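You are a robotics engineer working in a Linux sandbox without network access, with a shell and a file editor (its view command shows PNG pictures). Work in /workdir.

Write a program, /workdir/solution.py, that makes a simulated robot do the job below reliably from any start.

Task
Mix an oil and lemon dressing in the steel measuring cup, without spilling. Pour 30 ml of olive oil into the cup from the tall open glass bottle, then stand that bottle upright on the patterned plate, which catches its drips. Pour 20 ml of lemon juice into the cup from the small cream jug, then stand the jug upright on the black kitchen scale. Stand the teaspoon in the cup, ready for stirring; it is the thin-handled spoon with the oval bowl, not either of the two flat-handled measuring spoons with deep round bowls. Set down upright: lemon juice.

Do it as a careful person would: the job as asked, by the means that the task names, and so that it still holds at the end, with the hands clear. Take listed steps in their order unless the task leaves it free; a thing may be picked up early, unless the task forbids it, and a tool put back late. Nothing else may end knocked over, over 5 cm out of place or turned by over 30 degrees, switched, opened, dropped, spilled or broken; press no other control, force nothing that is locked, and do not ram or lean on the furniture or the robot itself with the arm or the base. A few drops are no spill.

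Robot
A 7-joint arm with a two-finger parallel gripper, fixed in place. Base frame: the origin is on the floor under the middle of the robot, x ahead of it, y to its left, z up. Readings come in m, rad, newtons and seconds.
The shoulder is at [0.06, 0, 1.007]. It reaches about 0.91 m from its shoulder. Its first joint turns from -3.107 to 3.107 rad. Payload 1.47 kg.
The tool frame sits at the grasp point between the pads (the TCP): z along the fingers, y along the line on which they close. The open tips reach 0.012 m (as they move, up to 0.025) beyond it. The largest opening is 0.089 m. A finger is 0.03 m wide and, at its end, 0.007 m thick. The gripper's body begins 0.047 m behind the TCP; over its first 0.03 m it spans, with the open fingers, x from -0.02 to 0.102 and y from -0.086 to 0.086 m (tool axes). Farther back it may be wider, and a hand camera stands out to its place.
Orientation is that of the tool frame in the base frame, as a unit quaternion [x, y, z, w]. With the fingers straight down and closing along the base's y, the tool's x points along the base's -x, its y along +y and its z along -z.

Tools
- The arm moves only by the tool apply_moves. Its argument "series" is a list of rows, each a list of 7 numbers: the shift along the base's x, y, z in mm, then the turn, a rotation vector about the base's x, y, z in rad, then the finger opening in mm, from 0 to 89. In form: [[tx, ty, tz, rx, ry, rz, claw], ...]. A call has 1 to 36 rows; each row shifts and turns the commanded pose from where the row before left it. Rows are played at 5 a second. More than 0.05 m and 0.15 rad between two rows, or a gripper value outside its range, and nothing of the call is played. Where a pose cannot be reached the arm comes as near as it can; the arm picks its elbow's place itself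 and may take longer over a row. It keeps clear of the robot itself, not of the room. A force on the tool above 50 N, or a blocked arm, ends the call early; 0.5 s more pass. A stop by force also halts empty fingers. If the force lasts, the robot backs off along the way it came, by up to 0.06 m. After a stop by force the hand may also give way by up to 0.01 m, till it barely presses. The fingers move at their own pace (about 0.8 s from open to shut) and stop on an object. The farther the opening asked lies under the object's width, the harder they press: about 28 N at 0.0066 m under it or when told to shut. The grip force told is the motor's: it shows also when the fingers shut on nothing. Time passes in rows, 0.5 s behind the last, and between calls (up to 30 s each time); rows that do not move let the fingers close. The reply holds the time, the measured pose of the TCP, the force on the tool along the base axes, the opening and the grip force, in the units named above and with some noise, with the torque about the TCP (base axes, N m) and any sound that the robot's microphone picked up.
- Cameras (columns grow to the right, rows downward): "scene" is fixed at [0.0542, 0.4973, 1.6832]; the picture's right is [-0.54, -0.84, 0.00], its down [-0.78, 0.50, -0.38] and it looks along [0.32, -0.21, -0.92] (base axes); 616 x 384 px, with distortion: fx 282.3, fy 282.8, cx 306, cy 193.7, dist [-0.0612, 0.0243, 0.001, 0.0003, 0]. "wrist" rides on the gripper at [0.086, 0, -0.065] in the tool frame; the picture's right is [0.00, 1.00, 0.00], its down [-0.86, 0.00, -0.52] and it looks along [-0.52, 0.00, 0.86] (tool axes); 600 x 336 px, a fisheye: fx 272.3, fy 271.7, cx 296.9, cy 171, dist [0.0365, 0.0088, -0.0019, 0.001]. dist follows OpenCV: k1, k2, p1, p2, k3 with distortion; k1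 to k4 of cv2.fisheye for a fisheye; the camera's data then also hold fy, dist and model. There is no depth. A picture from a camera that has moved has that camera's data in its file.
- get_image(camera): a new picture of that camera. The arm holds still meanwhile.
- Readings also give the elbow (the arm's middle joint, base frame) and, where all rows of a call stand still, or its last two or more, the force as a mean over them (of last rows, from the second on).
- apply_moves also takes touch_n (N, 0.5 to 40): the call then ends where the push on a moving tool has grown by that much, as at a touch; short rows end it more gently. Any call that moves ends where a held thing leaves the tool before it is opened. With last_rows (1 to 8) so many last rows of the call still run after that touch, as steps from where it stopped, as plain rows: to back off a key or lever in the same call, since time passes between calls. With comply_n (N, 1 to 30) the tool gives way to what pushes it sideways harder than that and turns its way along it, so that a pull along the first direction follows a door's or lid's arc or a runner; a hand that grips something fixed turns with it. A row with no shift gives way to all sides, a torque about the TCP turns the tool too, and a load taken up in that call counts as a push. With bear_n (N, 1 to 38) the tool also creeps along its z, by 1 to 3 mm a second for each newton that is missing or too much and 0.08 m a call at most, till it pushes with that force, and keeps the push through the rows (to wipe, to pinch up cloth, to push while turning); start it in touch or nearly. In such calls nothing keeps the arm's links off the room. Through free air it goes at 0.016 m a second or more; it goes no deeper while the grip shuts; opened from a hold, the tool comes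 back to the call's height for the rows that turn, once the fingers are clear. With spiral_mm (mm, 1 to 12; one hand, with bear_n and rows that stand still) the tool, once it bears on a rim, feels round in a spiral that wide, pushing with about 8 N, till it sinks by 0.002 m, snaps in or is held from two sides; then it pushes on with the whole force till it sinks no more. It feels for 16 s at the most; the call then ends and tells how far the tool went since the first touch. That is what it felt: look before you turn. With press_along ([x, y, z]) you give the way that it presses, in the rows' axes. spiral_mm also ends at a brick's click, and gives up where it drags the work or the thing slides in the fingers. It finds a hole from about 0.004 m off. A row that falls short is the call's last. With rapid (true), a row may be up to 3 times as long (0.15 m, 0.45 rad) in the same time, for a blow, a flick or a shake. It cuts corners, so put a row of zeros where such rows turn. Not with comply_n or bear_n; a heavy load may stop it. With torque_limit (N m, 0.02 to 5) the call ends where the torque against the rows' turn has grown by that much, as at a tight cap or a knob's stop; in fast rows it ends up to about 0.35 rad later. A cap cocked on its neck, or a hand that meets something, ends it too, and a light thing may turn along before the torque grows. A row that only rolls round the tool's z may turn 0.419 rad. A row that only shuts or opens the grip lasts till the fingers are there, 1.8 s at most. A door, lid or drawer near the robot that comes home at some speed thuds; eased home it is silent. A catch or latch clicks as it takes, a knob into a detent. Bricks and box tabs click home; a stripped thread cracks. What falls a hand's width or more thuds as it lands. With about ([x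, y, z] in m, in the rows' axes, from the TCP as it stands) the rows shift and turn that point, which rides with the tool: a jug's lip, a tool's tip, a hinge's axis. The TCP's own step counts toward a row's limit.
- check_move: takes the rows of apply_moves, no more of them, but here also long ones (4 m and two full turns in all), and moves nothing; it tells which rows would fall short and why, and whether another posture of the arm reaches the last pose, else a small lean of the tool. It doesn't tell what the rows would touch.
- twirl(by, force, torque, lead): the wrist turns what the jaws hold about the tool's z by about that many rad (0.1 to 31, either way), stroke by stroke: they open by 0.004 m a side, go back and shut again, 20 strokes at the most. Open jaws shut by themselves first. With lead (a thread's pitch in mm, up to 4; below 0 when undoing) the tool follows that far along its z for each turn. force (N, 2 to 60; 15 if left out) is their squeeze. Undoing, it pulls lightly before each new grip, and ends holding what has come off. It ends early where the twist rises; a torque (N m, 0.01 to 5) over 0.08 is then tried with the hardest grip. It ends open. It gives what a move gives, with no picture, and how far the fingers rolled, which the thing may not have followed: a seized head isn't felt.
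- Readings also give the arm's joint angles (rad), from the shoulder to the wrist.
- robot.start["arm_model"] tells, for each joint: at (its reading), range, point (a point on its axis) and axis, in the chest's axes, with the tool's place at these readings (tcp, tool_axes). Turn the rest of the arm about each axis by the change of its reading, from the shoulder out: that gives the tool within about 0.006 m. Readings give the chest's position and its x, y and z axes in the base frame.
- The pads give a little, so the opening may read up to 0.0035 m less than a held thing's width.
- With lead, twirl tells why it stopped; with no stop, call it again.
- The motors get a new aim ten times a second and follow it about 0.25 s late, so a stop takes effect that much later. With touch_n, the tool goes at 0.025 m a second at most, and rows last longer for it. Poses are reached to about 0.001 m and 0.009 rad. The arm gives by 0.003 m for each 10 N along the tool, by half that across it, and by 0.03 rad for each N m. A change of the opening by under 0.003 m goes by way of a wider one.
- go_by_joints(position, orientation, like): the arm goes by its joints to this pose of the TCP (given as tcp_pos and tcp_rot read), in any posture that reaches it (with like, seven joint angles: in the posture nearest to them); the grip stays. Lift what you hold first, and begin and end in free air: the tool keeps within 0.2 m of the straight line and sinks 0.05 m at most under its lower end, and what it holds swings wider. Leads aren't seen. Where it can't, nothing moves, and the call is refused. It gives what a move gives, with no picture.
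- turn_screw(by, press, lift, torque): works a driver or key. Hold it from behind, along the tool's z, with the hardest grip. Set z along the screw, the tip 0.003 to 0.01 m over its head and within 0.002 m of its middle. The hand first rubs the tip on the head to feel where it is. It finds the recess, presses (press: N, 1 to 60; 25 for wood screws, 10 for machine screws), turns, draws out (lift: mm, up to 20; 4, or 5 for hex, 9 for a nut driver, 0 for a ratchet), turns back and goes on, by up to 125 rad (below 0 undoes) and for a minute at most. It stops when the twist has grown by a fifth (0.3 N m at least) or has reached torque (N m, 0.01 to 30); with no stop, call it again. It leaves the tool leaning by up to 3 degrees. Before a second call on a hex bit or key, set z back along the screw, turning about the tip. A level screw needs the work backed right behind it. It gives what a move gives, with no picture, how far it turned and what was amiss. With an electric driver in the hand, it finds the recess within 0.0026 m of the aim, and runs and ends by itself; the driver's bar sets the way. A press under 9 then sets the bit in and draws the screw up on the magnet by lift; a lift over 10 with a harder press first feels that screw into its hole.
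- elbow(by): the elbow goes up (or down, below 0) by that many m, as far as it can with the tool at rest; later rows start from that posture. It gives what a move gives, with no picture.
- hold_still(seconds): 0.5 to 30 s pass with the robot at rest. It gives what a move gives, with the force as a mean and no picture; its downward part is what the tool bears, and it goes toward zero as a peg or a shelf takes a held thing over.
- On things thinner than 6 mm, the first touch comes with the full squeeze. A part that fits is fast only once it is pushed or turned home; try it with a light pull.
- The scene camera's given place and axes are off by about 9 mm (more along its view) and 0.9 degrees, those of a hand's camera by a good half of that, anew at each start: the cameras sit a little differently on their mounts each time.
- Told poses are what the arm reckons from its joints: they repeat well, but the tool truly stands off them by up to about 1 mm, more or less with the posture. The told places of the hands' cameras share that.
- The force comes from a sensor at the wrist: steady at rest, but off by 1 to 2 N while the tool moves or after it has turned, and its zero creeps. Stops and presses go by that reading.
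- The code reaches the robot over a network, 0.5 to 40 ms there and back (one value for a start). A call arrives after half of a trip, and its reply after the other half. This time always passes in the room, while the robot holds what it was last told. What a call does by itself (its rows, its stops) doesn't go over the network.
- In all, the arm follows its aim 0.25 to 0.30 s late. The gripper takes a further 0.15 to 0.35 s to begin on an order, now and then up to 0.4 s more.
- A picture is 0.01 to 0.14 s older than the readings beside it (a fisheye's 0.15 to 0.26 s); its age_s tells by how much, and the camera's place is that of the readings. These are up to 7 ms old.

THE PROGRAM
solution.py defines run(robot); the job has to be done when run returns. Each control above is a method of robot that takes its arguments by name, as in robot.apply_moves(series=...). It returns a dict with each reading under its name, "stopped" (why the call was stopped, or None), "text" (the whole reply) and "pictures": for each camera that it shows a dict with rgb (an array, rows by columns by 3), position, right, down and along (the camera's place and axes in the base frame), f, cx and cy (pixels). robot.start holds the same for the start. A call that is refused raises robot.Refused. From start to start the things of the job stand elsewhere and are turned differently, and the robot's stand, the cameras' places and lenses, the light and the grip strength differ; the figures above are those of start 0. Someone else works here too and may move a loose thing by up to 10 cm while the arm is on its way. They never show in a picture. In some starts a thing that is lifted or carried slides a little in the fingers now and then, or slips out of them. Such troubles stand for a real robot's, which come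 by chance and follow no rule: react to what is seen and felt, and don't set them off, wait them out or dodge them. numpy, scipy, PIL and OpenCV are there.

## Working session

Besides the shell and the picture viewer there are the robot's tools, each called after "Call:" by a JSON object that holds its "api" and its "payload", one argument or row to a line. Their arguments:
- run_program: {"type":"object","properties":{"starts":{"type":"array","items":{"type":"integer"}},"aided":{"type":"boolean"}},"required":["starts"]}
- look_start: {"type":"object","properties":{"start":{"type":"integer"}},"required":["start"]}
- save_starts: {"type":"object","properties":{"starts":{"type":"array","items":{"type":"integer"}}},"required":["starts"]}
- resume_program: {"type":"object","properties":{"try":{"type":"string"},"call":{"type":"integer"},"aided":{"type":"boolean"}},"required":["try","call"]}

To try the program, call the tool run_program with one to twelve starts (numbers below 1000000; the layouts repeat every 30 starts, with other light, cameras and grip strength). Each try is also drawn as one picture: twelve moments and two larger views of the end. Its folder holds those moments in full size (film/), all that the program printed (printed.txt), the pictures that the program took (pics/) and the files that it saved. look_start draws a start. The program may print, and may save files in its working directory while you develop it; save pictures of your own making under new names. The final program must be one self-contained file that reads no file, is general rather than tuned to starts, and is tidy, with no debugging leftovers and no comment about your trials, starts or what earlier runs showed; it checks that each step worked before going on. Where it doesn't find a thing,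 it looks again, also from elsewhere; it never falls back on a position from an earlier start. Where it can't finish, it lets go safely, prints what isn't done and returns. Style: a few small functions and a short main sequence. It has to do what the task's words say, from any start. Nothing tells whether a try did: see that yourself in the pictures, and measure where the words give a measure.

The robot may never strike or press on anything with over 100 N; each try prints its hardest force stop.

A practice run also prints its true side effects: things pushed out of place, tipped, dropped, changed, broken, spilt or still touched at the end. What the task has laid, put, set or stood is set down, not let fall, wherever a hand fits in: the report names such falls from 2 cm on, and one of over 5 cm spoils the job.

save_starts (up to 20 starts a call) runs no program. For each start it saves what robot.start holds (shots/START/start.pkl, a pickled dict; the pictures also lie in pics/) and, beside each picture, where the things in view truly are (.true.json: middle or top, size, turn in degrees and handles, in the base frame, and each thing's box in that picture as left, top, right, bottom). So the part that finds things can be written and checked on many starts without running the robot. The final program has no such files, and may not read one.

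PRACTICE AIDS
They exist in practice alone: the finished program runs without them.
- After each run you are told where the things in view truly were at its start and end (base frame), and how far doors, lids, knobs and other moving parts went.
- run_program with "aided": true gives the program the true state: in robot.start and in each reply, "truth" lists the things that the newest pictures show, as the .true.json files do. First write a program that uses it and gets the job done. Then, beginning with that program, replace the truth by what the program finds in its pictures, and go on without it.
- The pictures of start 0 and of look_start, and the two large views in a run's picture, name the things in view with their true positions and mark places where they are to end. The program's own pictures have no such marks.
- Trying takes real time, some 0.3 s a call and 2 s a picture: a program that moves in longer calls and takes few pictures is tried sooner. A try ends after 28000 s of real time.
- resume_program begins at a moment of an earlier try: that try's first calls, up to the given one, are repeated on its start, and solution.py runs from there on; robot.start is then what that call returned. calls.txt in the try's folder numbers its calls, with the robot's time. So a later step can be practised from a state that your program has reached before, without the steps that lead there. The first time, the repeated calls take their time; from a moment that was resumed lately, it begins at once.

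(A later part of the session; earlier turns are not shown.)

```bash
cd /workdir && cat src/c_plan.py; cat dev/log.py; cat dev/fl.py; cat dev/mc.py; cat dev/n.py; cat dev/disp.py
```

```text
# ---------------------------------------------------------------- a model of the arm, and routes tried on it

SHOULDER = np.array([0.06, 0.0, 1.007])
MAST = (-0.11, 0.175, 0.035, 1.5)            # obstacles are upright cylinders: x, y, radius, top
HEAD = np.array([-0.08, 0.18, 1.55, 0.12])
OPEN = 0.089
PALM = [(0, y, -0.07, 0.025) for y in (-0.03, 0, 0.03)] + [(0, y, -0.11, 0.036) for y in (-0.017, 0.017)] + [
    (0.089, 0, -0.086, 0.021), (0.055, 0, -0.115, 0.015), (-0.042, 0, -0.104, 0.025), (0, 0, -0.165, 0.045),
    (0, 0, -0.21, 0.043), (0, 0, -0.255, 0.043)]


def hand_balls(opening):
    """Balls (x, y, z, radius) that cover the hand, in the tool frame."""
    y, tip = opening / 2, 0.025 - 1.6 * opening ** 2
    finger = [(x, y + 0.005, tip - back, 0.009) for x in (-0.008, 0.008) for back in (0.008, 0.03)]
    finger += [(0, 0.04 + 0.75 * y, -0.045 - 0.6 * y, 0.013), (0, 0.02 + 0.85 * y, -0.045, 0.013)]
    return np.array(PALM + finger + [(x, -y, z, r) for x, y, z, r in finger])


def clear_of(balls, obstacles):
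    """The least distance from the balls of each candidate to the obstacles.  One that hangs overhead has
    minus the height of its bottom for a top."""
    x, y, radius, top = np.array(obstacles).T
    side = np.hypot(balls[..., :1] - x, balls[..., 1:2] - y) - radius
    above = np.sign(top) * balls[..., 2:3] - top
    distance = np.where((side > 0) & (above > 0), np.hypot(side, above), np.maximum(side, above))
    return (distance.min(-1) - balls[..., 3]).min(-1)


def apart(a, b):
    """The least distance between two sets of balls, for each candidate."""
    return (norm(a[:, :, None, :3] - b[:, None, :, :3], axis=3) - a[:, :, None, 3] - b[:, None, :, 3]).min((1, 2))


class ArmModel:
    """Kinematics and clearances for batches of joint angles."""

    def __init__(self, start):
        told, chest = start["arm_model"], np.array(start["chest position"])
        self.at, (self.low, self.high) = np.array(told["at"]), np.array(told["range"]).T
        self.low[3] = 0.53      # the elbow is never quite stretched
        self.points = np.vstack([told["point"], told["tcp"]]) + chest
        self.axes = np.array(told["axis"]) / norm(told["axis"], axis=1, keepdims=True)
        self.cross = np.cross(np.eye(3), self.axes[:, None])
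        self.tool = Rotation.from_matrix(np.transpose(told["tool_axes"])).as_matrix()

    def forward(self, q):
        """The tool's pose, and the joints' places and axes."""
        a = (q - self.at)[..., None, None]
        turns = np.eye(3) + np.sin(a) * self.cross + (1 - np.cos(a)) * (self.cross @ self.cross)
        points, axes, rot = np.empty((len(q), 8, 3)), np.empty((len(q), 7, 3)), np.eye(3)
        points[:, 0] = self.points[0]
        for i in range(7):
            rot = rot @ turns[:, i]
            axes[:, i] = rot @ self.axes[i]
            points[:, i + 1] = points[:, i] + rot @ (self.points[i + 1] - self.points[i])
        pose = shift(points[:, 7])
        pose[:, :3, :3] = rot @ self.tool
        return pose, points[:, :7], axes

    def reach(self, q, goal, rounds, damping=1e-4):
        """The joints nearest to q that reach the goals, as the robot picks them, and what is left over."""
        for done in range(rounds + 1):
            pose, points, axes = self.forward(q)
            error = np.hstack(gap(pose, goal))
            if done == rounds:
                return q, np.abs(error).max(1)
            jac = np.concatenate([np.cross(axes, place_of(pose)[:, None] - points), axes], 2)
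            step = (jac @ np.linalg.solve(jac.swapaxes(1, 2) @ jac + damping * np.eye(6), error[..., None]))[..., 0]
            q = np.clip(q + step / np.maximum(1, 2 * np.abs(step).max(1, keepdims=True)), self.low, self.high)

    def freedom(self, q):
        return np.minimum(q - self.low, self.high - q).min(1)

    def balls(self, q, opening):
        """Balls that cover the upper arm (3), the forearm (4), the wrist (3) and the hand."""
        pose, points, axes = self.forward(q)
        upper = [points[:, 2] - axes[:, 2] * back for back in (0.2, 0.1, 0)]
        fore = [points[:, 3] - axes[:, 3] * 0.03] + [points[:, 4] - axes[:, 4] * back for back in (0.3, 0.23, 0.16)]
        wrist = [points[:, 4] - axes[:, 4] * 0.09 - axes[:, 5] * 0.04, points[:, 4] - axes[:, 5] * 0.045, points[:, 4]]
        radii = np.tile([0.06, 0.06, 0.06, 0.085, 0.06, 0.055, 0.05, 0.05, 0.052, 0.052], (len(q), 1))
        return np.hstack([np.dstack([np.stack(upper + fore + wrist, 1), radii]), carried_balls(pose, hand_balls(opening))])

    def clearance(self, q, obstacles, opening=OPEN, touching=()):
        """The room left to the obstacles and the robot itself.  The hand may meet the things in touching,
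        which the rest of the arm has to keep off."""
        balls = self.balls(q, opening)
        return np.min([clear_of(balls, [MAST, *obstacles]), clear_of(balls[:, :10], [MAST, *touching]),
                       clear_of(balls[:, 5:], [(*SHOULDER[:2], 0.075, 1.075)]), apart(balls, HEAD[None, None]),
                       apart(balls[:, 7:], balls[:, :3]), apart(balls[:, 10:], balls[:, 3:7]) + 0.01], 0)


class Routes:
    """Candidate routes of the hand, extended leg by leg; those that the arm can't follow drop out.
    Whatever array is set as an attribute holds one row for each candidate."""

    def __init__(self, model, q, **choices):
        self.model = model
        self.first = self.q = q
        self.pose = model.forward(q)[0]
        self.freedom, self.cost = np.ones(len(q)), np.zeros(len(q))
        vars(self).update(choices)

    @classmethod
    def anywhere(cls, model, poses, **choices):
        """Routes that begin at the poses, in whatever posture."""
        seeds = uniform(0.7 * model.low, 0.7 * model.high, (len(poses), 7))
        seeds[:, 0] = heading(place_of(poses) - SHOULDER) + RNG.normal(0, 0.8, len(poses))
        seeds[:, 1:3] *= 0.5
        q, error = model.reach(seeds, poses, 25, 1e-3)
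        routes = cls(model, q, **choices)
        routes.pose = poses
        routes.keep((error < 1e-3) & (model.freedom(q) > 0.15))
        return routes

    def __len__(self):
        return len(self.q)

    def keep(self, which):
        vars(self).update({name: rows[which] for name, rows in vars(self).items() if isinstance(rows, np.ndarray)})
        if not len(self):
            raise NoWay

    def score(self):
        return np.minimum(self.freedom / 0.4, 1) - self.cost

    def branch(self, count):
        """Copy the candidates, the better ones more often, to try different next legs on them."""
        weight = np.exp(2.5 * (self.score() - self.score().max()))
        self.keep(RNG.choice(len(self), count, p=weight / weight.sum()))
        return count

    def follow(self, name, poses, obstacles, load=None, least=0.008, **hand):
        """Add a leg through the poses.  load: balls of a held thing, whose frame the tool has at self.grip."""
        setattr(self, name, np.stack([np.broadcast_to(pose, self.pose.shape) for pose in poses], 1))
        self.room = np.full(len(self), 0.03)
        for k in range(len(poses)):
            step, rotvec = gap(self.pose, getattr(self, name)[:, k])
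            parts = int(max(norm(step, axis=1).max() / 0.03, norm(rotvec, axis=1).max() / 0.15)) + 1
            self.step, self.rotvec = step / parts, rotvec / parts
            for _ in range(parts):
                self.pose = moved(self.pose, self.step, self.rotvec)
                q, error = self.model.reach(self.q, self.pose, 2)
                swing, self.q = np.abs(q - self.q).max(1), q
                allowed = 0.02 + 2.5 * norm(self.rotvec, axis=1) + 10 * norm(self.step, axis=1)
                room = self.model.clearance(q, obstacles, **hand)
                if load is not None:
                    balls = carried_balls(self.pose @ inv(self.grip), load)
                    room = np.minimum(room, clear_of(balls, [MAST, (*SHOULDER[:2], 0.12, 1.4), *obstacles]))
                self.room, self.freedom = np.minimum(self.room, room), np.minimum(self.freedom, self.model.freedom(q))
                self.cost = self.cost + 0.04 * swing
                self.keep((error < 2e-3) & (swing < allowed) & (room > least) & (self.freedom > 0.08))
        self.cost = self.cost + 20 * (0.03 - self.room)

    def carry(self, name, goals, obstacles, load, **hand):
        """Add a leg that takes an upright held thing to the goals, turning it either way round."""
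        begin, count = self.pose @ inv(self.grip), len(self)
        spin = wrapped(heading(goals[:, :3, 0]) - heading(begin[:, :3, 0]))
        spin -= 2 * np.pi * np.sign(spin) * (np.abs(spin) > uniform(1.5, 4, count))
        middle = (place_of(begin) + place_of(goals)) / 2
        middle[:, 2] = np.maximum(begin[:, 2, 3], goals[:, 2, 3]) + uniform(0, 0.1, count)
        middle[:, :2] += (middle - SHOULDER)[:, :2] * uniform(-0.15, 0.35, (count, 1))
        via = shift(middle) @ turn(Z, heading(begin[:, :3, 0]) + spin / 2)
        self.follow(name, [via @ self.grip, goals @ self.grip], obstacles, load, **hand)

    def best(self, count=1):
        self.keep(np.argsort(-self.score())[:count])
        return self


def joint_line(a, b, step):
    return np.linspace(a, b, int(np.abs(b - a).max() / step) + 2)


def joint_way(model, start, goal, obstacles):
    """Joint angles to pass through on a clear way from start to goal."""
    need = min(0.05, model.clearance(np.array([start, goal]), obstacles).min() - 0.004)

    def free(a, b):
        return model.clearance(joint_line(a, b, 0.05), obstacles).min() >= need

    if free(start, goal):
        return [goal]
    trees = [[start]], [[goal]]
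    for attempt in range(1500):
        near = start + (goal - start) * uniform() + RNG.normal(0, 0.25 + attempt / 400, 7)
        via = np.clip(near, model.low + 0.1, model.high - 0.1)
        joined = []
        for tree in trees:
            way = min(tree, key=lambda way: norm(way[-1] - via) + 0.5 * len(way))
            if free(way[-1], via):
                tree.append(way + [via])
                joined.append(way)
        if len(joined) == 2:
            return joined[0][1:] + [via] + joined[1][::-1]
    raise NoWay


import pickle, traceback
np.set_printoptions(precision=4, suppress=True, linewidth=170)
def truth_poses(truth):
    T={x['name']:x for x in truth}; out={}
    for key,n,off,add in (('bottle','olive oil bottle',0,0),('cup','steel measuring cup',0.015,0),('jug','lemon juice jug',-0.019,np.pi),('plate','salad plate',0,0),('scale','kitchen scale pan',0,np.pi/2),('spoon','teaspoon',0.0477,0),('salt','salt dish',0,0)):
        if n in T:
            t=T[n]; c=t.get('centre',t.get('top')); z=t['foot_top_z'][0] if 'foot_top_z' in t and key!='scale' else COUNTER
            out[key]=shift(c[0],c[1],z)@turn(Z,t['yaw']*DEG)@shift(off,0,0)@turn(Z,add)@shift(-0.0177*(key=='scale'),0,0)
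    if 'kitchen scale' in T and 'scale' not in out:
        t=T['kitchen scale']; out['scale']=shift(*t['centre'][:2],COUNTER)@turn(Z,t['yaw']*DEG+np.pi/2)
    return out
LOG=[]; NOTES=[]; TRUE={}; C=[]
def where(k=2): return '/'.join(f.name for f in traceback.extract_stack()[:-k] if f.filename==traceback.extract_stack()[-1].filename and f.name not in('run','run0','<lambda>','<module>','attempt','look','<genexpr>','wrapper'))
def note(*a): NOTES.append('%3d %5.0f '%(len(LOG)-1,C[0].arm.reading['clock'])+' '.join(('%.2f'%x if isinstance(x,float) else str(x)) for x in a))
def wrap(cls,name,after):
    f=getattr(cls,name)
    def wrapper(s,*a,**k):
        r=f(s,*a,**k)
        try: after(s,r,*a,**k)
        except Exception: NOTES.append(traceback.format_exc()[-200:])
        return r
    setattr(cls,name,wrapper)
def on_shoot(a,p):
    c=C[0]; r=a.reading; new=truth_poses(r.get('truth') or [])
    for n,P in new.items():
        if n in TRUE and n!=c.held and TRUE[n] is not None and norm(place_of(P)-place_of(TRUE[n]))>0.004: note('TRUTH moved',n,(1000*(place_of(P)-place_of(TRUE[n]))).round())
    TRUE.update(new)
    if c.held: TRUE[c.held]=None
    LOG.append(dict({k:v for k,v in p.items() if k!='rgb'},cam='wrist',tag=where(3),truth=r.get('truth'),true={k:v for k,v in TRUE.items() if v is not None},poses=dict(c.poses),held=c.held,grip=c.grip,first_grip=c.first_grip,hand=c.hand(),pose=a.pose,mount=c.mount,read={k:v for k,v in r.items() if k not in('pictures','truth','arm_model')}))
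wrap(Arm,'shoot',on_shoot)
M=[0,0]
wrap(Shape,'search',lambda s,r,*a:M.__setitem__(0,r[1]))
def on_pick(s,r,*a):
    M[1]=r[1]
    if s is CLOSE_UPS['spoon']: note('spoon in cup',float(r[1]))
wrap(Shape,'pick',on_pick)
def on_find(c,r,name,*a):
    e=''
    if TRUE.get(name) is not None and name in c.poses: st,rv=gap(TRUE[name],c.poses[name]); e='err %.0fmm'%(1000*norm(st[:2]))+(' %.0fd'%(rv[2]/DEG) if name in('jug','cup','spoon') else '')
    note('find',where(3)[-26:],name,float(M[0]),'' if r else 'NOT FOUND',e)
wrap(Kitchen,'find',on_find)
G=[None]
def on_hold(c,r,p):
    if c.grip is not G[0] and c.grip is not c.first_grip or not c.firm or M[1]<.42: note('hold',c.held,float(M[1]),'firm' if c.firm else 'LOOSE','dz %.0f'%(1000*(c.grip[2,3]-c.first_grip[2,3])),(gap(c.first_grip,c.grip)[1]/DEG).round(1),'w %.1f'%(1000*c.arm.width()))
    G[0]=c.grip
wrap(Kitchen,'check_hold',on_hold)
wrap(Liquid,'add',lambda l,r,*pour:setattr(l,'last',pour))
def on_compare(l,r,h,loss):
    pour=getattr(l,'last',None); l.last=None
    note('pour %.2f %.2fs'%pour if pour else 'level '+l.vessel,'h',float(h*1000),'tint',float(loss[l.absorbs]),'-> %.1f+-%.1f onset %.2f+-%.2f tau %.1f'%(l.poured.mean(),l.poured.std(),l.onsets.mean(),l.onsets.std(),l.times.mean())); LOG[-1].update(pour=pour,level=(h,loss),est=l.poured.mean(),cup=C[0].poses['cup'])
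wrap(Liquid,'compare',on_compare)
rel0=Cook.release
def release(c,rest):
    P=c.held_pose(); lean=norm(P[:2,2]); note('release',c.held,'lean %.1f height %.1f'%(lean/DEG,1000*(P[2,3]-FOOT*lean-rest[2,3]))); rel0(c,rest)
Cook.release=release
wrap(Arm,'play',lambda a,r,*x,**k:r and note('stop',where(3)[-30:],r[:40],np.round(a.reading['ft_force'],1)))
wrap(Cook,'__init__',lambda c,r,robot:(C.append(c),TRUE.update(truth_poses(robot.start.get('truth') or []))))
T0=Trouble.__init__
def tinit(s,*a):
    T0(s,*a); w=where(2)
    if not w.endswith('keep'): note('TROUBLE',w[-50:],*a)
Trouble.__init__=tinit
def display(c):
    place=c.poses['scale']@shift(-0.085,0,0); c.poses['display']=place; FOOTPRINTS['display']=[]; model=c.arm.model; n=3000; here=np.tile(c.arm.joints(),(n,1))
    try:
        poses=place@pointing(uniform(-.9,.9,n),uniform(50,85,n)*DEG)@turn(Z,uniform(0,np.pi,n))@shift(0,0,-uniform(.2,.32,n))@inv(CAMERA); q,err=model.reach(here,poses,20,1e-3)
        r=Routes(model,q,cost=norm(q-here,axis=1)); r.keep((err<1e-3)&(model.freedom(q)>.15)&(model.clearance(q,c.obstacles())>.04)); c.arm.swing(r.best().q[0],c.obstacles()); c.look()
    except Trouble: note('no display view')
    del c.poses['display']
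run0=run
def run(robot):
    try: run0(robot)
    except Exception: print(traceback.format_exc()[-600:])
    finally: pickle.dump(LOG,open('log.pkl','wb')); open('notes.txt','w').write('\n'.join(NOTES)+'\n')
import sys; __name__='x'
exec(open('/workdir/dev/lv8.py').read())
from scipy.optimize import least_squares
def vol(h): return np.interp(h,1000*depth(np.arange(0,80,.1)),np.arange(0,80,.1))
for n in ('bottle','jug'):
    rows=[]; seg=-1
    for key,s in SER.items():
        if n not in s: continue
        ds=s[n]; H=[(d['h']['xyz']+d['h']['xy'])/2 for d in ds]; V=[0]
        for h in H[1:]:
            V.append(vol(h-2.3) if n=='bottle' else max(0,vol(h-H[0]+1.0+1000*depth(31))-31))
        seg+=1
        for k in range(1,len(ds)):
            if not ds[k]['pour']: continue
            sl=not np.allclose(ds[k]['e']['grip'],ds[k-1]['e']['grip']); w=abs(ds[k]['e']['read']['gripper_width']-ds[k-1]['e']['read']['gripper_width'])>.0003 if 'read' in ds[k]['e'] else False
            seg+=sl or w
            if (n=='bottle' and V[k]<3) or (n=='jug' and V[k]<3.5): V[k]=0 if abs(H[k]-H[0])<.4 or n=='bottle' else V[k]; continue
            rows.append((seg,*ds[k]['pour'],V[k-1],V[k],int(key[0]),key[1]))
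    R=np.array(rows); segs,idx=np.unique(R[:,0],return_inverse=True); np.save(f'/tmp/fl_{n}.npy',np.c_[idx,R[:,1:]])
    deg,sec,v0,v1=R[:,1:5].T; sd=.25 if n=='bottle' else 1.0
    for name,free in (('lin',[0,1,2,3]),('pow',[0,1,2,3,4]),('leadx',[0,1,2,3,5])):
        base=np.array([84,29,4.5,1.1,1,0] if n=='bottle' else [68,3.4,1.2,1.1,1,0.])
        def res(x,full=False):
            p=base.copy(); p[free]=x[:len(free)]; o=p[0]+x[len(free):]; ex=np.maximum(0,(deg-o[idx])*p[1]-v0)
            g=ex*(1-np.exp(-np.maximum(0,sec+p[3]+p[5]*ex/p[1])/p[2]*(ex/15+1e-9)**(p[4]-1)))
            r=(g-(v1-v0))/np.hypot(.7,.1*(v1-v0))
            return (p,r,g) if full else np.r_[r,x[len(free):]/sd]
        f=least_squares(res,np.r_[base[free],np.zeros(len(segs))],loss='soft_l1'); p,r,g=res(f.x,True)
        print(n,name,len(R),p.round(2),'cost %.1f'%f.cost,'rms %.2f'%np.std(g-(v1-v0)),'onset sd %.2f'%f.x[len(free):].std(),'short',np.mean((g-(v1-v0))[sec<.5]).round(2),'long-late',np.mean((g-(v1-v0))[(sec>1.4)&(v0>(20 if n=='bottle' else 12))]).round(2))
import sys,re,numpy as np
exec(open('src/a_geom.py').read())
def trial(code,seed,which):
    G=dict(globals()); exec(code,G); r=np.random.default_rng(seed)
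    mk=re.search(r'    oil = Liquid.*?(?=    steps)',open('src/f_task.py').read(),re.S)[0]; exec('if 1:\n'+mk,G)
    l=G[which]; oil=which=='oil'; l.__post_init__(2000); l.unsettle(1); l.new_view(); slid=r.random()<.6
    on=r.normal(83.83,.15) if oil else r.normal(68.2,.55); tau=(3.5 if oil else .4)*r.lognormal(0,.12); dr=(25 if oil else 3.3)*r.lognormal(0,.04)
    off=r.normal(0,.00025 if oil else .0004); b=0 if oil else r.normal(30,1.3); jump=0 if oil else r.normal(-.001,.00028); v=0; n=0; ns=0
    while n<20:
        h=.00222+off+G['depth'](b+v)+jump*(v>.7)+r.normal(0,.00017) if v>2 or not oil else r.normal(.0035,.0007)
        l.compare(h,np.full(3,.1*(v>(2 if oil else .7))))
        if l.missing()<STOP: break
        if slid and r.random()<.3: on+=r.normal(0,.15 if oil else .5); l.unsettle(UNS); ns+=1
        deg=l.next_tilt()+r.normal(0,.22); sec=l.next_stay(deg); o=on+r.normal(0,.07 if oil else .45); late=slid and r.random()<(1.9+sec)/40
        if late: o-=r.normal(0,.2) if oil else r.uniform(1,4)*.6**ns*r.uniform(.3,1)**.5; ns+=1
        v+=max(0,(deg-o)*dr-v)*(1-np.exp(-(sec+r.normal(.45,.06))/tau))*r.lognormal(0,.06); l.unsettle(late*LATE); l.add(deg,sec); n+=1
    return v-l.amount,n
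base=open('src/e_liquid.py').read()
def test(name,*subs,stop=1,uns=1,late=1):
    global STOP,UNS,LATE; STOP,UNS,LATE=stop,uns,late; code=base
    for a,b in zip(subs[::2],subs[1::2]): assert a in code,a; code=code.replace(a,b)
    out=name.ljust(22)
    for w in ('oil','juice'):
        e,n=np.array([trial(code,s,w) for s in range(300)]).T
        out+=' | %s %+.2f+-%.2f >2:%2.0f%% >3:%.1f%% >4:%.1f%% n %.1f'%(w,e.mean(),e.std(),*(100*np.mean(abs(e)>t) for t in (2,3,4)),n.mean())
    print(out,flush=True)
exec(sys.argv[1])
import sys,re
# condensed notes: python3 dev/n.py RUN START... 
run=sys.argv[1]
for s in sys.argv[2:]:
    print('==',s)
    for l in open(f'runs/{run}_start{s}/notes.txt'):
        m=re.search(r' find \S+ (\w+) (\d\.\d+) (NOT FOUND)? ?(?:err (\d+)mm)?(?: (-?\d+)d)?',l)
        if m and not m[3] and float(m[2])>=.42 and int(m[4] or 0)<7 and abs(int(m[5] or 0))<8: continue
        l=re.sub(r'stopped in row (\d+): the force on the tool',r'r\1',l)
        l=re.sub(r'\S*/(\w+/\w+/\w+)',r'\1',l)
        print(re.sub(' +',' ',l.rstrip()))
# scale displays (jug on it) in the later pictures of a run: python3 dev/disp.py RUN START...
exec(open('/workdir/dev/vz.py').read())
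rows=[]
for S in sys.argv[2:]:
    L=load(f'{sys.argv[1]}_start{S}'); ims=[]; c=[]
    last=max([i for i,e in enumerate(L) if e['held']=='jug'] or [len(L)])
    for i,e in enumerate(L):
        if i>last and 'scale' in e['poses']:
            p=pic(e,balls=False); P=e['poses']['scale']; m=place_of(P@shift(-.085,0,.018)); ray=m-p.position; px=p.pixel(m)
            if 25<px.real<575 and 20<px.imag<316 and ray@p.axes[:,2]>0: c.append((norm(ray)**2/-ray[2],i))
    for _,i in sorted(c)[:3]:
            e=L[i]; p=pic(e,balls=False); P=e['poses']['scale']
            y,x=np.meshgrid(np.linspace(.045,-.045,150),np.linspace(-.064,-.106,70))
            px=p.pixel(carried(P,np.dstack([x,y,0*x+.018]).reshape(-1,3))).reshape(x.shape)
            im=cv2.remap(e['rgb'][...,::-1].copy(),px.real.astype('f4'),px.imag.astype('f4'),cv2.INTER_CUBIC)
            cv2.putText(im,'%s:%d'%(S,i),(2,10),0,0.4,(0,255,0),1); ims.append(im)
    while len(ims)<3: ims.append(np.zeros((70,150,3),'u1'))
    rows.append(np.hstack(ims))
while len(rows)%3: rows.append(rows[0]*0)
cv2.imwrite('v/s.png',np.vstack([np.hstack(rows[i:i+3]) for i in range(0,len(rows),3)]))
```

```bash
cd /workdir; for s in 3 7 8 9 18 19 20 21 23 24 25 26; do echo "== $s"; awk '/level jug/{f=1} f&&/(level jug|pour [0-9]|hold jug)/{print} /release jug/{if(f)exit}' runs/019_start$s/notes.txt | sed 's/  */ /g'; done; cat dev/lv8.py | head -40
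```

```text
== 3
 35 274 level jug h 13.50 tint 0.03 -> 0.0+-0.0 onset 68.17+-1.28 tau 0.5
 37 288 pour 70.73 0.19s h 12.20 tint 0.16 -> 1.4+-1.2 onset 70.11+-0.54 tau 0.5
 38 290 hold jug 0.59 firm dz 7 [ 3.3 -5. -3.5] w 71.3
 39 302 pour 74.00 0.24s h 15.70 tint 0.13 -> 9.9+-1.4 onset 70.06+-0.66 tau 0.5
 41 316 pour 76.58 0.21s h 18.00 tint 0.16 -> 16.9+-1.5 onset 70.46+-0.63 tau 0.5
 43 330 pour 76.63 0.01s h 18.20 tint 0.15 -> 17.7+-1.4 onset 71.07+-0.63 tau 0.5
 45 341 hold jug 0.55 firm dz 11 [ 6.3 -7.1 -2.8] w 70.4
 45 345 pour 76.95 0.05s h 18.20 tint 0.16 -> 17.7+-1.4 onset 71.67+-0.68 tau 0.5
 46 346 hold jug 0.60 firm dz 9 [ 3.2 -6.5 -1.3] w 70.4
 47 359 pour 77.16 0.05s h 18.40 tint 0.15 -> 17.9+-1.4 onset 72.41+-1.14 tau 0.5
 49 373 pour 77.75 0.05s h 20.40 tint 0.14 -> 22.2+-2.0 onset 70.60+-0.87 tau 0.5
 51 388 hold jug 0.65 firm dz 13 [ 5.6 -8.2 -0.8] w 69.7
== 7
 35 257 level jug h 14.80 tint 0.06 -> 0.0+-0.0 onset 68.23+-1.21 tau 0.5
 37 271 pour 70.44 0.22s h 14.10 tint 0.20 -> 2.0+-1.3 onset 69.59+-0.57 tau 0.5
 39 285 pour 74.66 0.20s h 18.20 tint 0.20 -> 12.9+-1.4 onset 69.50+-0.62 tau 0.5
 41 299 pour 75.91 0.15s h 18.50 tint 0.25 -> 15.4+-1.8 onset 70.80+-0.92 tau 0.5
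 43 314 pour 76.91 0.10s h 21.90 tint 0.18 -> 22.9+-1.8 onset 69.22+-0.70 tau 0.5
 44 322 hold jug 0.60 firm dz 8 [-17.8 -7.5 7.3] w 69.3
 46 337 hold jug 0.62 firm dz 8 [-20.2 -8.7 9.1] w 68.7
== 8
 33 239 level jug h 14.50 tint 0.04 -> 0.0+-0.0 onset 68.16+-1.22 tau 0.5
 35 253 pour 71.12 0.20s h 15.60 tint 0.17 -> 6.0+-1.4 onset 68.51+-0.66 tau 0.5
 37 267 pour 75.09 0.10s h 18.00 tint 0.22 -> 13.2+-1.6 onset 69.19+-0.73 tau 0.6
 39 282 pour 76.02 0.07s h 21.90 tint 0.14 -> 22.8+-2.1 onset 67.88+-0.89 tau 0.5
== 9
 40 302 level jug h 14.70 tint 0.07 -> 0.0+-0.0 onset 68.17+-1.30 tau 0.5
 42 316 pour 71.46 0.12s h 16.30 tint 0.19 -> 7.2+-1.4 onset 68.19+-0.72 tau 0.5
 44 330 pour 74.98 0.13s h 19.90 tint 0.21 -> 17.4+-1.6 onset 68.18+-0.71 tau 0.5
 46 344 pour 74.11 0.00s h 20.80 tint 0.18 -> 19.6+-1.5 onset 67.71+-0.66 tau 0.5
 47 354 hold jug 0.75 firm dz 5 [-0.4 -2.7 0. ] w 71.6
 48 361 hold jug 0.76 firm dz 9 [ 3. -4.5 -0.7] w 70.6
== 18
 33 248 level jug h 14.70 tint 0.06 -> 0.0+-0.0 onset 68.25+-1.31 tau 0.5
 35 262 pour 71.32 0.20s h 16.80 tint 0.18 -> 8.3+-1.4 onset 67.87+-0.70 tau 0.5
 37 276 pour 74.72 0.18s h 19.90 tint 0.19 -> 17.4+-1.6 onset 68.12+-0.69 tau 0.5
 39 290 pour 74.10 0.00s h 20.50 tint 0.18 -> 18.9+-1.5 onset 68.10+-0.65 tau 0.5
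== 19
 39 283 level jug h 13.70 tint 0.07 -> 0.0+-0.0 onset 68.19+-1.32 tau 0.5
 40 285 hold jug 0.64 firm dz 4 [-1.8 -2. 1.8] w 71.6
 41 298 pour 71.00 0.13s h 13.20 tint 0.19 -> 2.4+-1.4 onset 69.87+-0.67 tau 0.5
 43 312 pour 74.96 0.24s h 17.50 tint 0.21 -> 13.8+-1.5 onset 69.69+-0.68 tau 0.5
 45 327 pour 76.14 0.08s h 18.00 tint 0.22 -> 16.3+-1.6 onset 70.60+-0.69 tau 0.5
 47 342 pour 76.68 0.08s h 20.50 tint 0.21 -> 21.7+-1.7 onset 69.43+-0.69 tau 0.5
 49 359 hold jug 0.75 firm dz 5 [-1. -3.2 0.2] w 70.9
== 20
 33 261 level jug h 14.00 tint 0.06 -> 0.0+-0.0 onset 68.20+-1.21 tau 0.5
 35 274 pour 70.89 0.18s h 14.80 tint 0.21 -> 5.1+-1.4 onset 68.62+-0.70 tau 0.5
 37 288 pour 74.98 0.10s h 19.30 tint 0.20 -> 17.5+-1.6 onset 68.22+-0.75 tau 0.5
 39 299 hold jug 0.65 firm dz 11 [-0.8 -5. -3.2] w 70.5
 39 302 pour 74.05 0.00s h 18.30 tint 0.22 -> 16.4+-1.7 onset 69.65+-1.13 tau 0.5
 41 313 hold jug 0.65 firm dz 12 [-6.1 -6.7 -2. ] w 69.9
 41 316 pour 74.73 0.08s h 20.10 tint 0.22 -> 19.7+-1.7 onset 68.39+-0.84 tau 0.5
== 21
 33 249 level jug h 13.70 tint 0.06 -> 0.0+-0.0 onset 68.20+-1.24 tau 0.5
 35 264 pour 71.48 0.14s h 15.30 tint 0.20 -> 7.0+-1.4 onset 68.30+-0.70 tau 0.5
 37 278 pour 75.15 0.11s h 17.90 tint 0.21 -> 14.8+-1.6 onset 68.90+-0.75 tau 0.6
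 39 292 pour 75.21 0.09s h 18.70 tint 0.19 -> 17.1+-1.5 onset 69.52+-0.64 tau 0.5
 41 308 pour 75.70 0.06s h 20.60 tint 0.21 -> 21.4+-1.7 onset 68.59+-0.65 tau 0.6
== 23
 33 269 level jug h 14.30 tint 0.06 -> 0.0+-0.0 onset 68.18+-1.22 tau 0.5
 35 284 pour 71.58 0.10s h 16.30 tint 0.16 -> 7.9+-1.4 onset 67.99+-0.74 tau 0.5
 37 298 pour 74.88 0.15s h 19.40 tint 0.16 -> 17.1+-1.6 onset 68.26+-0.74 tau 0.5
 39 313 pour 74.08 0.06s h 19.70 tint 0.20 -> 17.9+-1.5 onset 68.60+-0.68 tau 0.5
 41 327 pour 74.96 0.00s h 20.70 tint 0.19 -> 20.4+-1.5 onset 68.28+-0.58 tau 0.5
== 24
 33 238 level jug h 14.10 tint 0.04 -> 0.0+-0.0 onset 68.17+-1.25 tau 0.5
 35 252 pour 71.44 0.14s h 15.70 tint 0.18 -> 7.0+-1.4 onset 68.26+-0.69 tau 0.5
 37 266 pour 74.86 0.18s h 19.30 tint 0.18 -> 17.3+-1.5 onset 68.27+-0.68 tau 0.5
 39 279 pour 74.13 0.04s h 20.50 tint 0.14 -> 20.2+-1.5 onset 67.53+-0.65 tau 0.5
 40 289 hold jug 0.61 firm dz 0 [ 0.6 -0.7 -0.6] w 72.9
== 25
 43 302 level jug h 14.40 tint 0.03 -> 0.0+-0.0 onset 68.17+-1.37 tau 0.5
 45 316 pour 71.14 0.18s h 16.00 tint 0.18 -> 7.0+-1.4 onset 68.14+-0.67 tau 0.5
 47 330 pour 74.93 0.11s h 18.20 tint 0.23 -> 14.1+-1.6 onset 68.92+-0.74 tau 0.6
 49 345 pour 75.49 0.07s h 19.70 tint 0.15 -> 17.8+-1.5 onset 69.23+-0.62 tau 0.6
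 51 359 pour 75.17 0.05s h 20.80 tint 0.17 -> 20.2+-1.5 onset 68.61+-0.61 tau 0.6
 52 367 hold jug 0.69 firm dz 4 [ 0.6 -3. -1.2] w 71.6
== 26
 38 286 level jug h 13.80 tint 0.03 -> 0.0+-0.0 onset 68.20+-1.22 tau 0.5
 40 300 pour 70.50 0.18s h 12.20 tint 0.21 -> 1.1+-1.1 onset 69.99+-0.50 tau 0.5
 42 314 pour 74.82 0.18s h 17.20 tint 0.21 -> 13.3+-1.4 onset 69.68+-0.59 tau 0.5
 44 324 hold jug 0.71 firm dz 8 [ 8.1 -6.7 -2.1] w 70.0
 44 327 pour 76.04 0.12s h 17.90 tint 0.23 -> 16.5+-1.5 onset 70.44+-0.60 tau 0.5
 46 342 pour 75.60 0.07s h 18.40 tint 0.22 -> 17.1+-1.4 onset 70.65+-0.87 tau 0.5
 47 344 hold jug 0.57 firm dz 9 [14.1 -8.4 -4.3] w 69.3
 48 356 pour 75.97 0.06s h 18.10 tint 0.22 -> 16.9+-1.3 onset 71.55+-1.08 tau 0.5
 50 371 pour 77.19 0.07s h 18.10 tint 0.21 -> 16.8+-1.3 onset 72.59+-1.08 tau 0.5
 52 385 pour 78.22 0.07s h 17.40 tint 0.27 -> 16.6+-1.4 onset 73.80+-1.16 tau 0.5
 54 396 hold jug 0.67 firm dz 8 [18. -8.5 -5.6] w 69.3
 54 399 pour 79.25 0.07s h 21.80 tint 0.15 -> 24.7+-3.2 onset 71.14+-1.26 tau 0.5
 55 406 hold jug 0.55 firm dz 8 [21. -9.4 -6.6] w 68.9
exec(open('/workdir/dev/vz.py').read()); exec(open('src/e_liquid.py').read())
D=pickle.load(open('dev/lev2.pkl','rb')); SER={}
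for d in D: SER.setdefault((d['run'],d['S']),{}).setdefault(d['n'],[]).append(d)
OIL={('015',k):v/.915 for k,v in {1:29,2:31,3:34,4:30,5:32,7:29,9:38,10:31,13:27,15:30,22:30,27:30}.items()}
JU={('015',k):v/1.03 for k,v in {1:23,2:21,4:20,5:19,10:20,13:26,15:24,27:21}.items()}
JU.update({('016',k):(310-v)/1.03 for k,v in {0:288,6:286,9:286,11:289,12:291,14:286,16:284,17:282,22:288}.items()})
def report(H,verbose=False):
    P,A,B,J=[],[],[],[]
    for key,s in SER.items():
        o=H(s['bottle'][-1]); t=OIL.get(key); j=H(s['jug'][0]) if 'jug' in s else None
        if j: P.append(j-o)
        if t: A.append(o-1000*depth(t))
        if t and j: B.append(j-1000*depth(t))
        if key in JU: J.append(H(s['jug'][-1])-j-1000*(depth(31+JU[key])-depth(31)))
        if verbose:
            def v(d):
                p=d['e']; eye=np.array(p['position']); r=place_of(d['seen'])+0.064*Z-eye; px=pic(p).pixel(place_of(d['seen'])+.03*Z)
                return 'd%3.0f el%2.0f px(%3.0f,%3.0f) dz%5.1f m%.2f'%(1000*norm(r),-np.arcsin(r[2]/norm(r))/DEG,px.real,px.imag,1000*(d['fit']['xyz'][0][2,3]-COUNTER),d['fit']['xy'][1])
            print(key,'empty %4.1f oil %.1f'%(H(s['bottle'][0]),o),'(%.1f)'%(A[-1] if t else 0),v(s['bottle'][-1]),*(('| %.1f %+.1f'%(j,j-o),v(s['jug'][0]),'J %.1f'%(J[-1] if key in JU else 0)) if j else ()))
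    print(' '.join('%s %.2f+-%.2f'%(n,np.mean(x),np.std(x)) for n,x in (('pair',P),('oil',A),('oil in jug view',B),('juice',J))))
if __name__=='__main__':
    report(lambda d:d['h']['xy'],True)
    for k in ('xyz','all'): report(lambda d:d['h'][k])
```

```bash
cd /workdir && for k in 015:1 015:2 015:4 015:5 015:10 015:13 015:15 015:27 016:0 016:6 016:9 016:11 016:12 016:14 016:16 016:17 016:22; do r=${k%:*}; s=${k#*:}; echo "== $k"; grep -E "pour (6|7)[0-9]|level jug" runs/${r}_start$s/notes.txt | sed 's/  */ /g' | cut -c1-90; done
```

```text
== 015:1
 59 398 pour 68.46 1.25s h 15.40 y 0.12 -> 0.2+-0.4 onset 69.41+-1.78 tau 0.9
 61 413 pour 73.00 1.25s h 17.70 y 0.38 -> 9.8+-1.1 onset 68.56+-0.46 tau 0.9
 63 429 pour 76.77 1.55s h 22.60 y 0.36 -> 20.7+-1.6 onset 68.17+-0.57 tau 0.9
== 015:2
 57 397 pour 68.89 1.35s h 15.70 y 0.36 -> 5.9+-1.3 onset 66.12+-0.63 tau 0.9
 59 413 pour 72.92 1.40s h 20.50 y 0.36 -> 17.5+-1.7 onset 65.49+-0.70 tau 0.9
 61 429 pour 73.48 2.45s h 21.90 y 0.38 -> 21.0+-1.5 onset 64.71+-0.65 tau 1.0
== 015:4
 55 372 pour 69.11 1.20s h 16.10 y 0.30 -> 6.7+-1.3 onset 65.90+-0.65 tau 0.9
 57 387 pour 72.96 1.50s h 20.50 y 0.29 -> 17.8+-1.5 onset 65.43+-0.64 tau 0.9
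 59 401 pour 74.01 0.25s h 22.30 y 0.29 -> 20.7+-1.4 onset 64.94+-0.66 tau 0.9
== 015:5
 53 342 pour 69.02 1.25s h 16.70 y 0.29 -> 6.8+-1.3 onset 65.82+-0.64 tau 0.9
 55 357 pour 72.85 1.65s h 21.40 y 0.31 -> 18.3+-1.7 onset 65.17+-0.71 tau 0.9
 57 372 pour 73.40 0.75s h 21.80 y 0.30 -> 20.4+-1.5 onset 64.77+-0.65 tau 0.9
== 015:10
 66 453 pour 68.75 1.70s h 17.00 y 0.23 -> 6.4+-1.3 onset 65.85+-0.62 tau 0.9
 68 468 pour 72.92 1.25s h 21.40 y 0.24 -> 17.6+-1.5 onset 65.42+-0.63 tau 0.9
 70 482 pour 73.88 0.45s h 23.10 y 0.22 -> 20.8+-1.6 onset 64.87+-0.71 tau 0.9
== 015:13
 61 424 pour 69.11 1.10s h 13.50 y 0.30 -> 2.7+-1.6 onset 67.80+-0.83 tau 0.9
 63 438 pour 73.73 0.75s h 21.30 y 0.30 -> 17.8+-3.8 onset 65.64+-1.52 tau 0.8
 65 452 pour 74.21 0.25s h 18.30 y 0.38 -> 15.2+-1.7 onset 67.50+-0.75 tau 0.9
 67 467 pour 76.06 1.20s h 23.90 y 0.31 -> 22.4+-3.3 onset 66.48+-1.40 tau 0.9
== 015:15
 57 392 pour 68.23 1.75s h 14.80 y 0.30 -> 1.8+-1.3 onset 67.39+-0.64 tau 0.9
 59 408 pour 72.38 2.30s h 0.80 y 0.08 -> 11.4+-1.7 onset 67.45+-0.66 tau 1.0
 61 424 pour 75.90 1.50s slid h 24.40 y 0.32 -> 28.1+-2.3 onset 63.91+-1.14 tau 0.9
== 015:27
 97 630 pour 68.24 1.75s h 14.20 y 0.33 -> 2.8+-1.4 onset 66.97+-0.65 tau 0.9
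 99 645 pour 72.51 1.45s h 20.00 y 0.33 -> 16.1+-2.3 onset 65.70+-0.98 tau 0.9
101 661 pour 73.94 0.95s slid h 22.40 y 0.33 -> 24.6+-1.8 onset 63.20+-0.88 tau 0.9
== 016:0
 39 292 level jug h 14.70 tint 0.06 -> 0.0+-0.0 onset 67.99+-1.49 tau 1.2
 41 308 pour 69.95 1.40s h 16.80 tint 0.20 -> 7.9+-1.5 onset 67.27+-0.59 tau 1.2
 43 324 pour 73.28 1.45s h 19.90 tint 0.19 -> 17.2+-1.5 onset 67.61+-0.55 tau 1.3
 45 340 pour 73.24 2.05s h 20.90 tint 0.16 -> 19.6+-1.4 onset 67.43+-0.47 tau 1.3
== 016:6
 35 252 level jug h 14.20 tint 0.04 -> 0.0+-0.0 onset 67.96+-1.35 tau 1.2
 37 267 pour 69.72 1.10s h 14.00 tint 0.04 -> 0.1+-0.4 onset 70.95+-1.44 tau 1.2
 39 283 pour 73.88 1.25s h 17.10 tint 0.20 -> 10.2+-1.2 onset 70.34+-0.52 tau 1.2
 41 298 pour 76.32 1.45s h 18.30 tint 0.21 -> 15.3+-1.6 onset 71.40+-0.60 tau 1.2
 43 315 pour 76.51 2.45s h 21.50 tint 0.16 -> 22.9+-1.5 onset 69.67+-0.56 tau 1.3
== 016:9
 37 287 level jug h 14.90 tint 0.05 -> 0.0+-0.0 onset 68.05+-1.38 tau 1.2
 39 302 pour 70.00 1.40s h 16.30 tint 0.19 -> 6.3+-1.4 onset 67.83+-0.57 tau 1.2
 41 318 pour 73.40 1.45s h 18.80 tint 0.23 -> 14.3+-1.6 onset 68.48+-0.57 tau 1.3
 43 333 pour 74.49 1.10s h 22.30 tint 0.16 -> 22.6+-1.8 onset 67.56+-0.60 tau 1.3
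== 016:11
 41 305 level jug h 14.90 tint 0.05 -> 0.0+-0.0 onset 68.04+-1.36 tau 1.2
 43 321 pour 70.61 1.70s h 16.90 tint 0.19 -> 7.9+-1.3 onset 67.96+-0.52 tau 1.2
 45 337 pour 73.72 2.30s h 20.90 tint 0.16 -> 19.4+-1.5 onset 67.84+-0.50 tau 1.2
== 016:12
 37 263 level jug h 16.50 tint 0.08 -> 0.0+-0.0 onset 68.01+-1.30 tau 1.2
 39 279 pour 70.79 1.25s h 18.80 tint 0.22 -> 10.5+-1.9 onset 67.24+-0.68 tau 1.2
 41 294 pour 73.41 0.95s h 21.30 tint 0.24 -> 18.2+-1.9 onset 67.46+-0.60 tau 1.2
 43 308 pour 73.32 0.50s h 22.10 tint 0.19 -> 20.0+-1.9 onset 67.26+-0.60 tau 1.3
== 016:14
 35 254 level jug h 14.10 tint 0.04 -> 0.0+-0.0 onset 67.94+-1.34 tau 1.2
 37 270 pour 70.43 2.05s h 15.40 tint 0.16 -> 5.7+-1.3 onset 68.53+-0.50 tau 1.2
 39 286 pour 73.92 1.60s h 17.90 tint 0.12 -> 13.6+-1.6 onset 69.20+-0.57 tau 1.3
 41 300 pour 75.49 0.65s h 20.60 tint 0.13 -> 20.3+-1.4 onset 68.94+-0.53 tau 1.3
== 016:16
 44 330 level jug h 13.70 tint 0.05 -> 0.0+-0.0 onset 67.99+-1.35 tau 1.2
 46 346 pour 70.73 1.35s h 16.20 tint 0.17 -> 8.3+-1.4 onset 67.88+-0.57 tau 1.2
 48 362 pour 73.90 1.60s h 19.60 tint 0.19 -> 18.3+-1.5 onset 68.04+-0.55 tau 1.2
 50 377 pour 73.86 0.00s h 19.60 tint 0.19 -> 18.4+-1.4 onset 68.99+-1.11 tau 1.2
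 52 394 pour 74.37 2.45s h 19.60 tint 0.17 -> 18.5+-1.4 onset 69.62+-1.10 tau 1.2
 54 408 pour 75.48 0.00s h 19.10 tint 0.20 -> 18.1+-1.4 onset 71.21+-1.40 tau 1.2
 56 425 pour 76.37 2.45s h 19.40 tint 0.21 -> 18.0+-1.4 onset 72.11+-1.34 tau 1.2
 58 442 pour 77.33 2.45s h 19.50 tint 0.22 -> 17.9+-1.4 onset 73.38+-1.61 tau 1.2
 60 457 pour 78.64 0.15s h 21.40 tint 0.18 -> 22.3+-1.9 onset 71.66+-0.73 tau 1.1
== 016:17
 52 376 level jug h 15.10 tint 0.06 -> 0.0+-0.0 onset 68.01+-1.49 tau 1.2
 54 392 pour 69.76 1.85s h 16.20 tint 0.16 -> 5.6+-1.4 onset 67.91+-0.52 tau 1.2
 56 409 pour 73.10 2.15s h 19.80 tint 0.18 -> 16.1+-1.5 onset 68.03+-0.51 tau 1.2
 58 425 pour 74.01 0.70s h 23.50 tint 0.19 -> 26.5+-1.9 onset 65.52+-0.80 tau 1.2
== 016:22
 50 355 level jug h 13.70 tint 0.04 -> 0.0+-0.0 onset 68.01+-1.36 tau 1.2
 52 369 pour 69.82 1.00s h 15.60 tint 0.12 -> 6.5+-1.5 onset 67.44+-0.62 tau 1.2
 54 385 pour 72.88 1.95s h 18.70 tint 0.15 -> 15.7+-1.6 onset 67.83+-0.56 tau 1.2
 56 400 pour 74.01 0.40s h 20.10 tint 0.12 -> 19.4+-1.5 onset 67.82+-0.52 tau 1.2
```

```bash
cd /workdir && cat dev/lv9.py dev/lv10.py dev/vz.py; ls dev; python3 dev/lv9.py 019_26:42,44,46,48,50,52,54 019_20:37,39,41 019_7:39,41
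```

```text
# level pictures: python3 dev/lv9.py RUN_S:i,j,.. ; crop + unwrapped wall
exec(open('/workdir/dev/vz.py').read()); exec(open('src/e_liquid.py').read())
rows=[]
for a in sys.argv[1:]:
    d,ii=a.split(':'); L=load(d.replace('_','_start')); ims=[]
    for i in map(int,ii.split(',')):
        e=L[i]; p=pic(e); cup=e['cup']
        im=overlay(p,[],3.5,1.0,place_of(cup)+.02*Z,40)
        cv2.putText(im,'%s %d h%.1f'%(d,i,1000*e['level'][0]),(5,14),0,0.5,(0,255,255),1); ims.append(im)
    rows.append(np.hstack(ims))
cv2.imwrite('v/s.png',np.vstack(rows))
# unwrapped far wall of all juice readings: python3 dev/lv10.py RUN_S ...
exec(open('/workdir/dev/vz.py').read()); exec(open('src/e_liquid.py').read())
cols=[]
for d in sys.argv[1:]:
    L=load(d.replace('_','_start')); ims=[]
    for i,e in enumerate(L):
        if 'level' not in e or e['held']!='jug': continue
        p=pic(e); cup=place_of(max((CLOSE_UPS['cup'].settle([p],e['cup'],[.001,.001,.002,0,0,.01],rounds=14) for _ in range(2)),key=lambda f:f[1])[0])
        angle,height=np.meshgrid(heading(cup-p.position)+np.linspace(1.3,-1.3,340),np.linspace(.028,0.002,104)); r=FLOOR+TAPER*(height-.0015)
        px=p.pixel(cup+np.dstack([r*np.cos(angle),r*np.sin(angle),height])); im=cv2.remap(e['rgb'][...,::-1].copy(),px.real.astype('f4'),px.imag.astype('f4'),cv2.INTER_CUBIC)
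        im=np.clip(im*(115/im.mean()),0,255).astype('u1'); y=int((.028-e['level'][0])*4000); im[y,:12]=im[y,-12:]=(255,0,0); im[-1]=0
        cv2.putText(im,'%s %s h%.1f'%(d,'%.1f/%.1f'%e['pour'] if e['pour'] else '',1000*e['level'][0]),(15,98),0,0.4,(255,255,255),1); ims.append(im)
    cols.append(ims)
n=max(map(len,cols)); cv2.imwrite('v/s.png',np.hstack([np.vstack(c+[c[0]*0]*(n-len(c))) for c in cols]))
import sys,pickle,json,glob,time; sys.path[:0]=['.','dev']
for f in ('a_geom','b_see','b_things','c_plan'):
    try: exec(open(f'src/{f}.py').read())
    except FileNotFoundError: pass
from mont import mont
np.set_printoptions(precision=4,suppress=True,linewidth=170)
def tool_of(r): return shift(r['tcp_pos'])@turn(Rotation.from_quat(r['tcp_rot']).as_rotvec())
def overlay(p,items,k=1,gain=1.0,centre=None,half=70):
    im=np.clip(p.data['rgb'][...,::-1]*gain,0,255).astype('u1'); o=0
    if centre is not None:
        c=p.pixel(np.array(centre)); u,v=int(np.clip(c.real,-100,700)),int(np.clip(c.imag,-100,480)); im=cv2.copyMakeBorder(im,300,300,300,300,0)[v-half+300:v+half+300,u-half+300:u+half+300]; o=(u-half)+1j*(v-half)
    im=cv2.resize(im,None,fx=k,fy=k,interpolation=cv2.INTER_CUBIC)
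    for sh,pose,col in items:
        P,D,ok=sh.edges(pose[None],p.position,1)
        for z in (p.pixel(P[ok>0])-o+0.5+0.5j)*k-0.5-0.5j:
            if abs(z)<1e4: cv2.circle(im,(int(round(z.real)),int(round(z.imag))),1 if k>1.5 else 0,col,-1)
    return im
def truth_poses(truth):
    T={x['name']:x for x in truth}; out={}
    for key,n,off,add in (('bottle','olive oil bottle',0,0),('cup','steel measuring cup',0.015,0),('jug','lemon juice jug',-0.019,np.pi),('plate','salad plate',0,0),('scale','kitchen scale pan',0,np.pi/2),('spoon','teaspoon',0.0477,0),('salt','salt dish',0,0),('big','big measuring spoon',0,0),('small','small measuring spoon',0,0)):
        if n in T:
            t=T[n]; c=t.get('centre',t.get('top')); z=t['foot_top_z'][0] if 'foot_top_z' in t and key!='scale' else COUNTER
            out[key]=shift(c[0],c[1],z)@turn(Z,t['yaw']*DEG)@shift(off,0,0)@turn(Z,add)@shift(-0.0177*(key=='scale'),0,0)
    if 'kitchen scale' in T and 'scale' not in out:
        t=T['kitchen scale']; out['scale']=shift(*t['centre'][:2],COUNTER)@turn(Z,t['yaw']*DEG+np.pi/2)
    return out
def layout(S):
    W={}
    for c in ('scene','wrist'):
        t=json.load(open(f'shots/{S}/pics/000_{c}.true.json')); W.update(truth_poses(t if isinstance(t,list) else t['things']))
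    return W
def load(d):
    """log entries of a run with their pictures"""
    L=pickle.load(open(f'runs/{d}/log.pkl','rb')); files=sorted(glob.glob(f'runs/{d}/pics/*.png'),key=lambda f:int(f.split('/')[-1].split('_')[0])); files=[f for f in files if '/000_' not in f]
    assert len(files)==len(L),(len(files),len(L))
    for e,f in zip(L,files): e['file']=f
    return L
def rgb(e):
    if 'rgb' not in e: e['rgb']=cv2.imread(e['file'])[...,::-1].copy()
    return e
def pic(e,mount=None,balls=True):
    rgb(e)
    return Picture(e,mount if mount is not None else e['mount'] if e['mount'] is not None else np.eye(4),carried_balls(e['pose'],e['hand']) if balls else ())

CAMERA = shift(0.0864, 0, -0.0642) @ turn(Y, -31.1 * DEG) @ turn(Z, np.pi / 2)
def remount(L):
    """redo the finger calibration of a log"""
    V=[rgb(e) for e in L[:9] if e['tag']=='survey' and e['cam']=='wrist']
    return mounting([Picture(e) for e in V])
def vec(P): return np.r_[place_of(P)*1000,Rotation.from_matrix(P[:3,:3]).as_rotvec()/DEG]
base.py
cal0.py
cal1.py
cal2.py
cal3.py
common.py
db.pkl
db.py
disp.py
e1.py
e2.py
e3.py
e4.py
e5.py
e6.py
e7.py
fake.py
fl.py
found_0.pkl
found_1.pkl
ih.py
ix.py
jm.pkl
jm.py
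kin.py
lev.py
lev015.pkl
lev2.pkl
log.py
lv.py
lv10.py
lv2.py
lv3.py
lv4.py
lv5.py
lv6.py
lv7.py
lv8.py
lv9.py
mc.py
n.py
offl.py
ov.py
sh.py
sp.py
st.py
sv.py
t_e4.py
t_find.py
t_hb.py
t_hj.py
t_hold.py
t_id.py
t_ih.py
t_lev.py
t_loc.py
t_match.py
t_roll.py
t_sp.py
tune.py
tune2.py
tune3.py
up.py
vz.py
weigh.py
zc.pyTraceback (most recent call last):
  File "/workdir/dev/lv9.py", line 11, in <module>
    cv2.imwrite('v/s.png',np.vstack(rows))
                          ~~~~~~~~~^^^^^^
    return _nx.concatenate(arrs, 0, dtype=dtype, casting=casting)
           ~~~~~~~~~~~~~~~^^^^^^^^^^^^^^^^^^^^^^^^^^^^^^^^^^^^^^^
ValueError: all the input array dimensions except for the concatenation axis must match exactly, but along dimension 1, the array at index 0 has size 1960 and the array at index 1 has size 840
```

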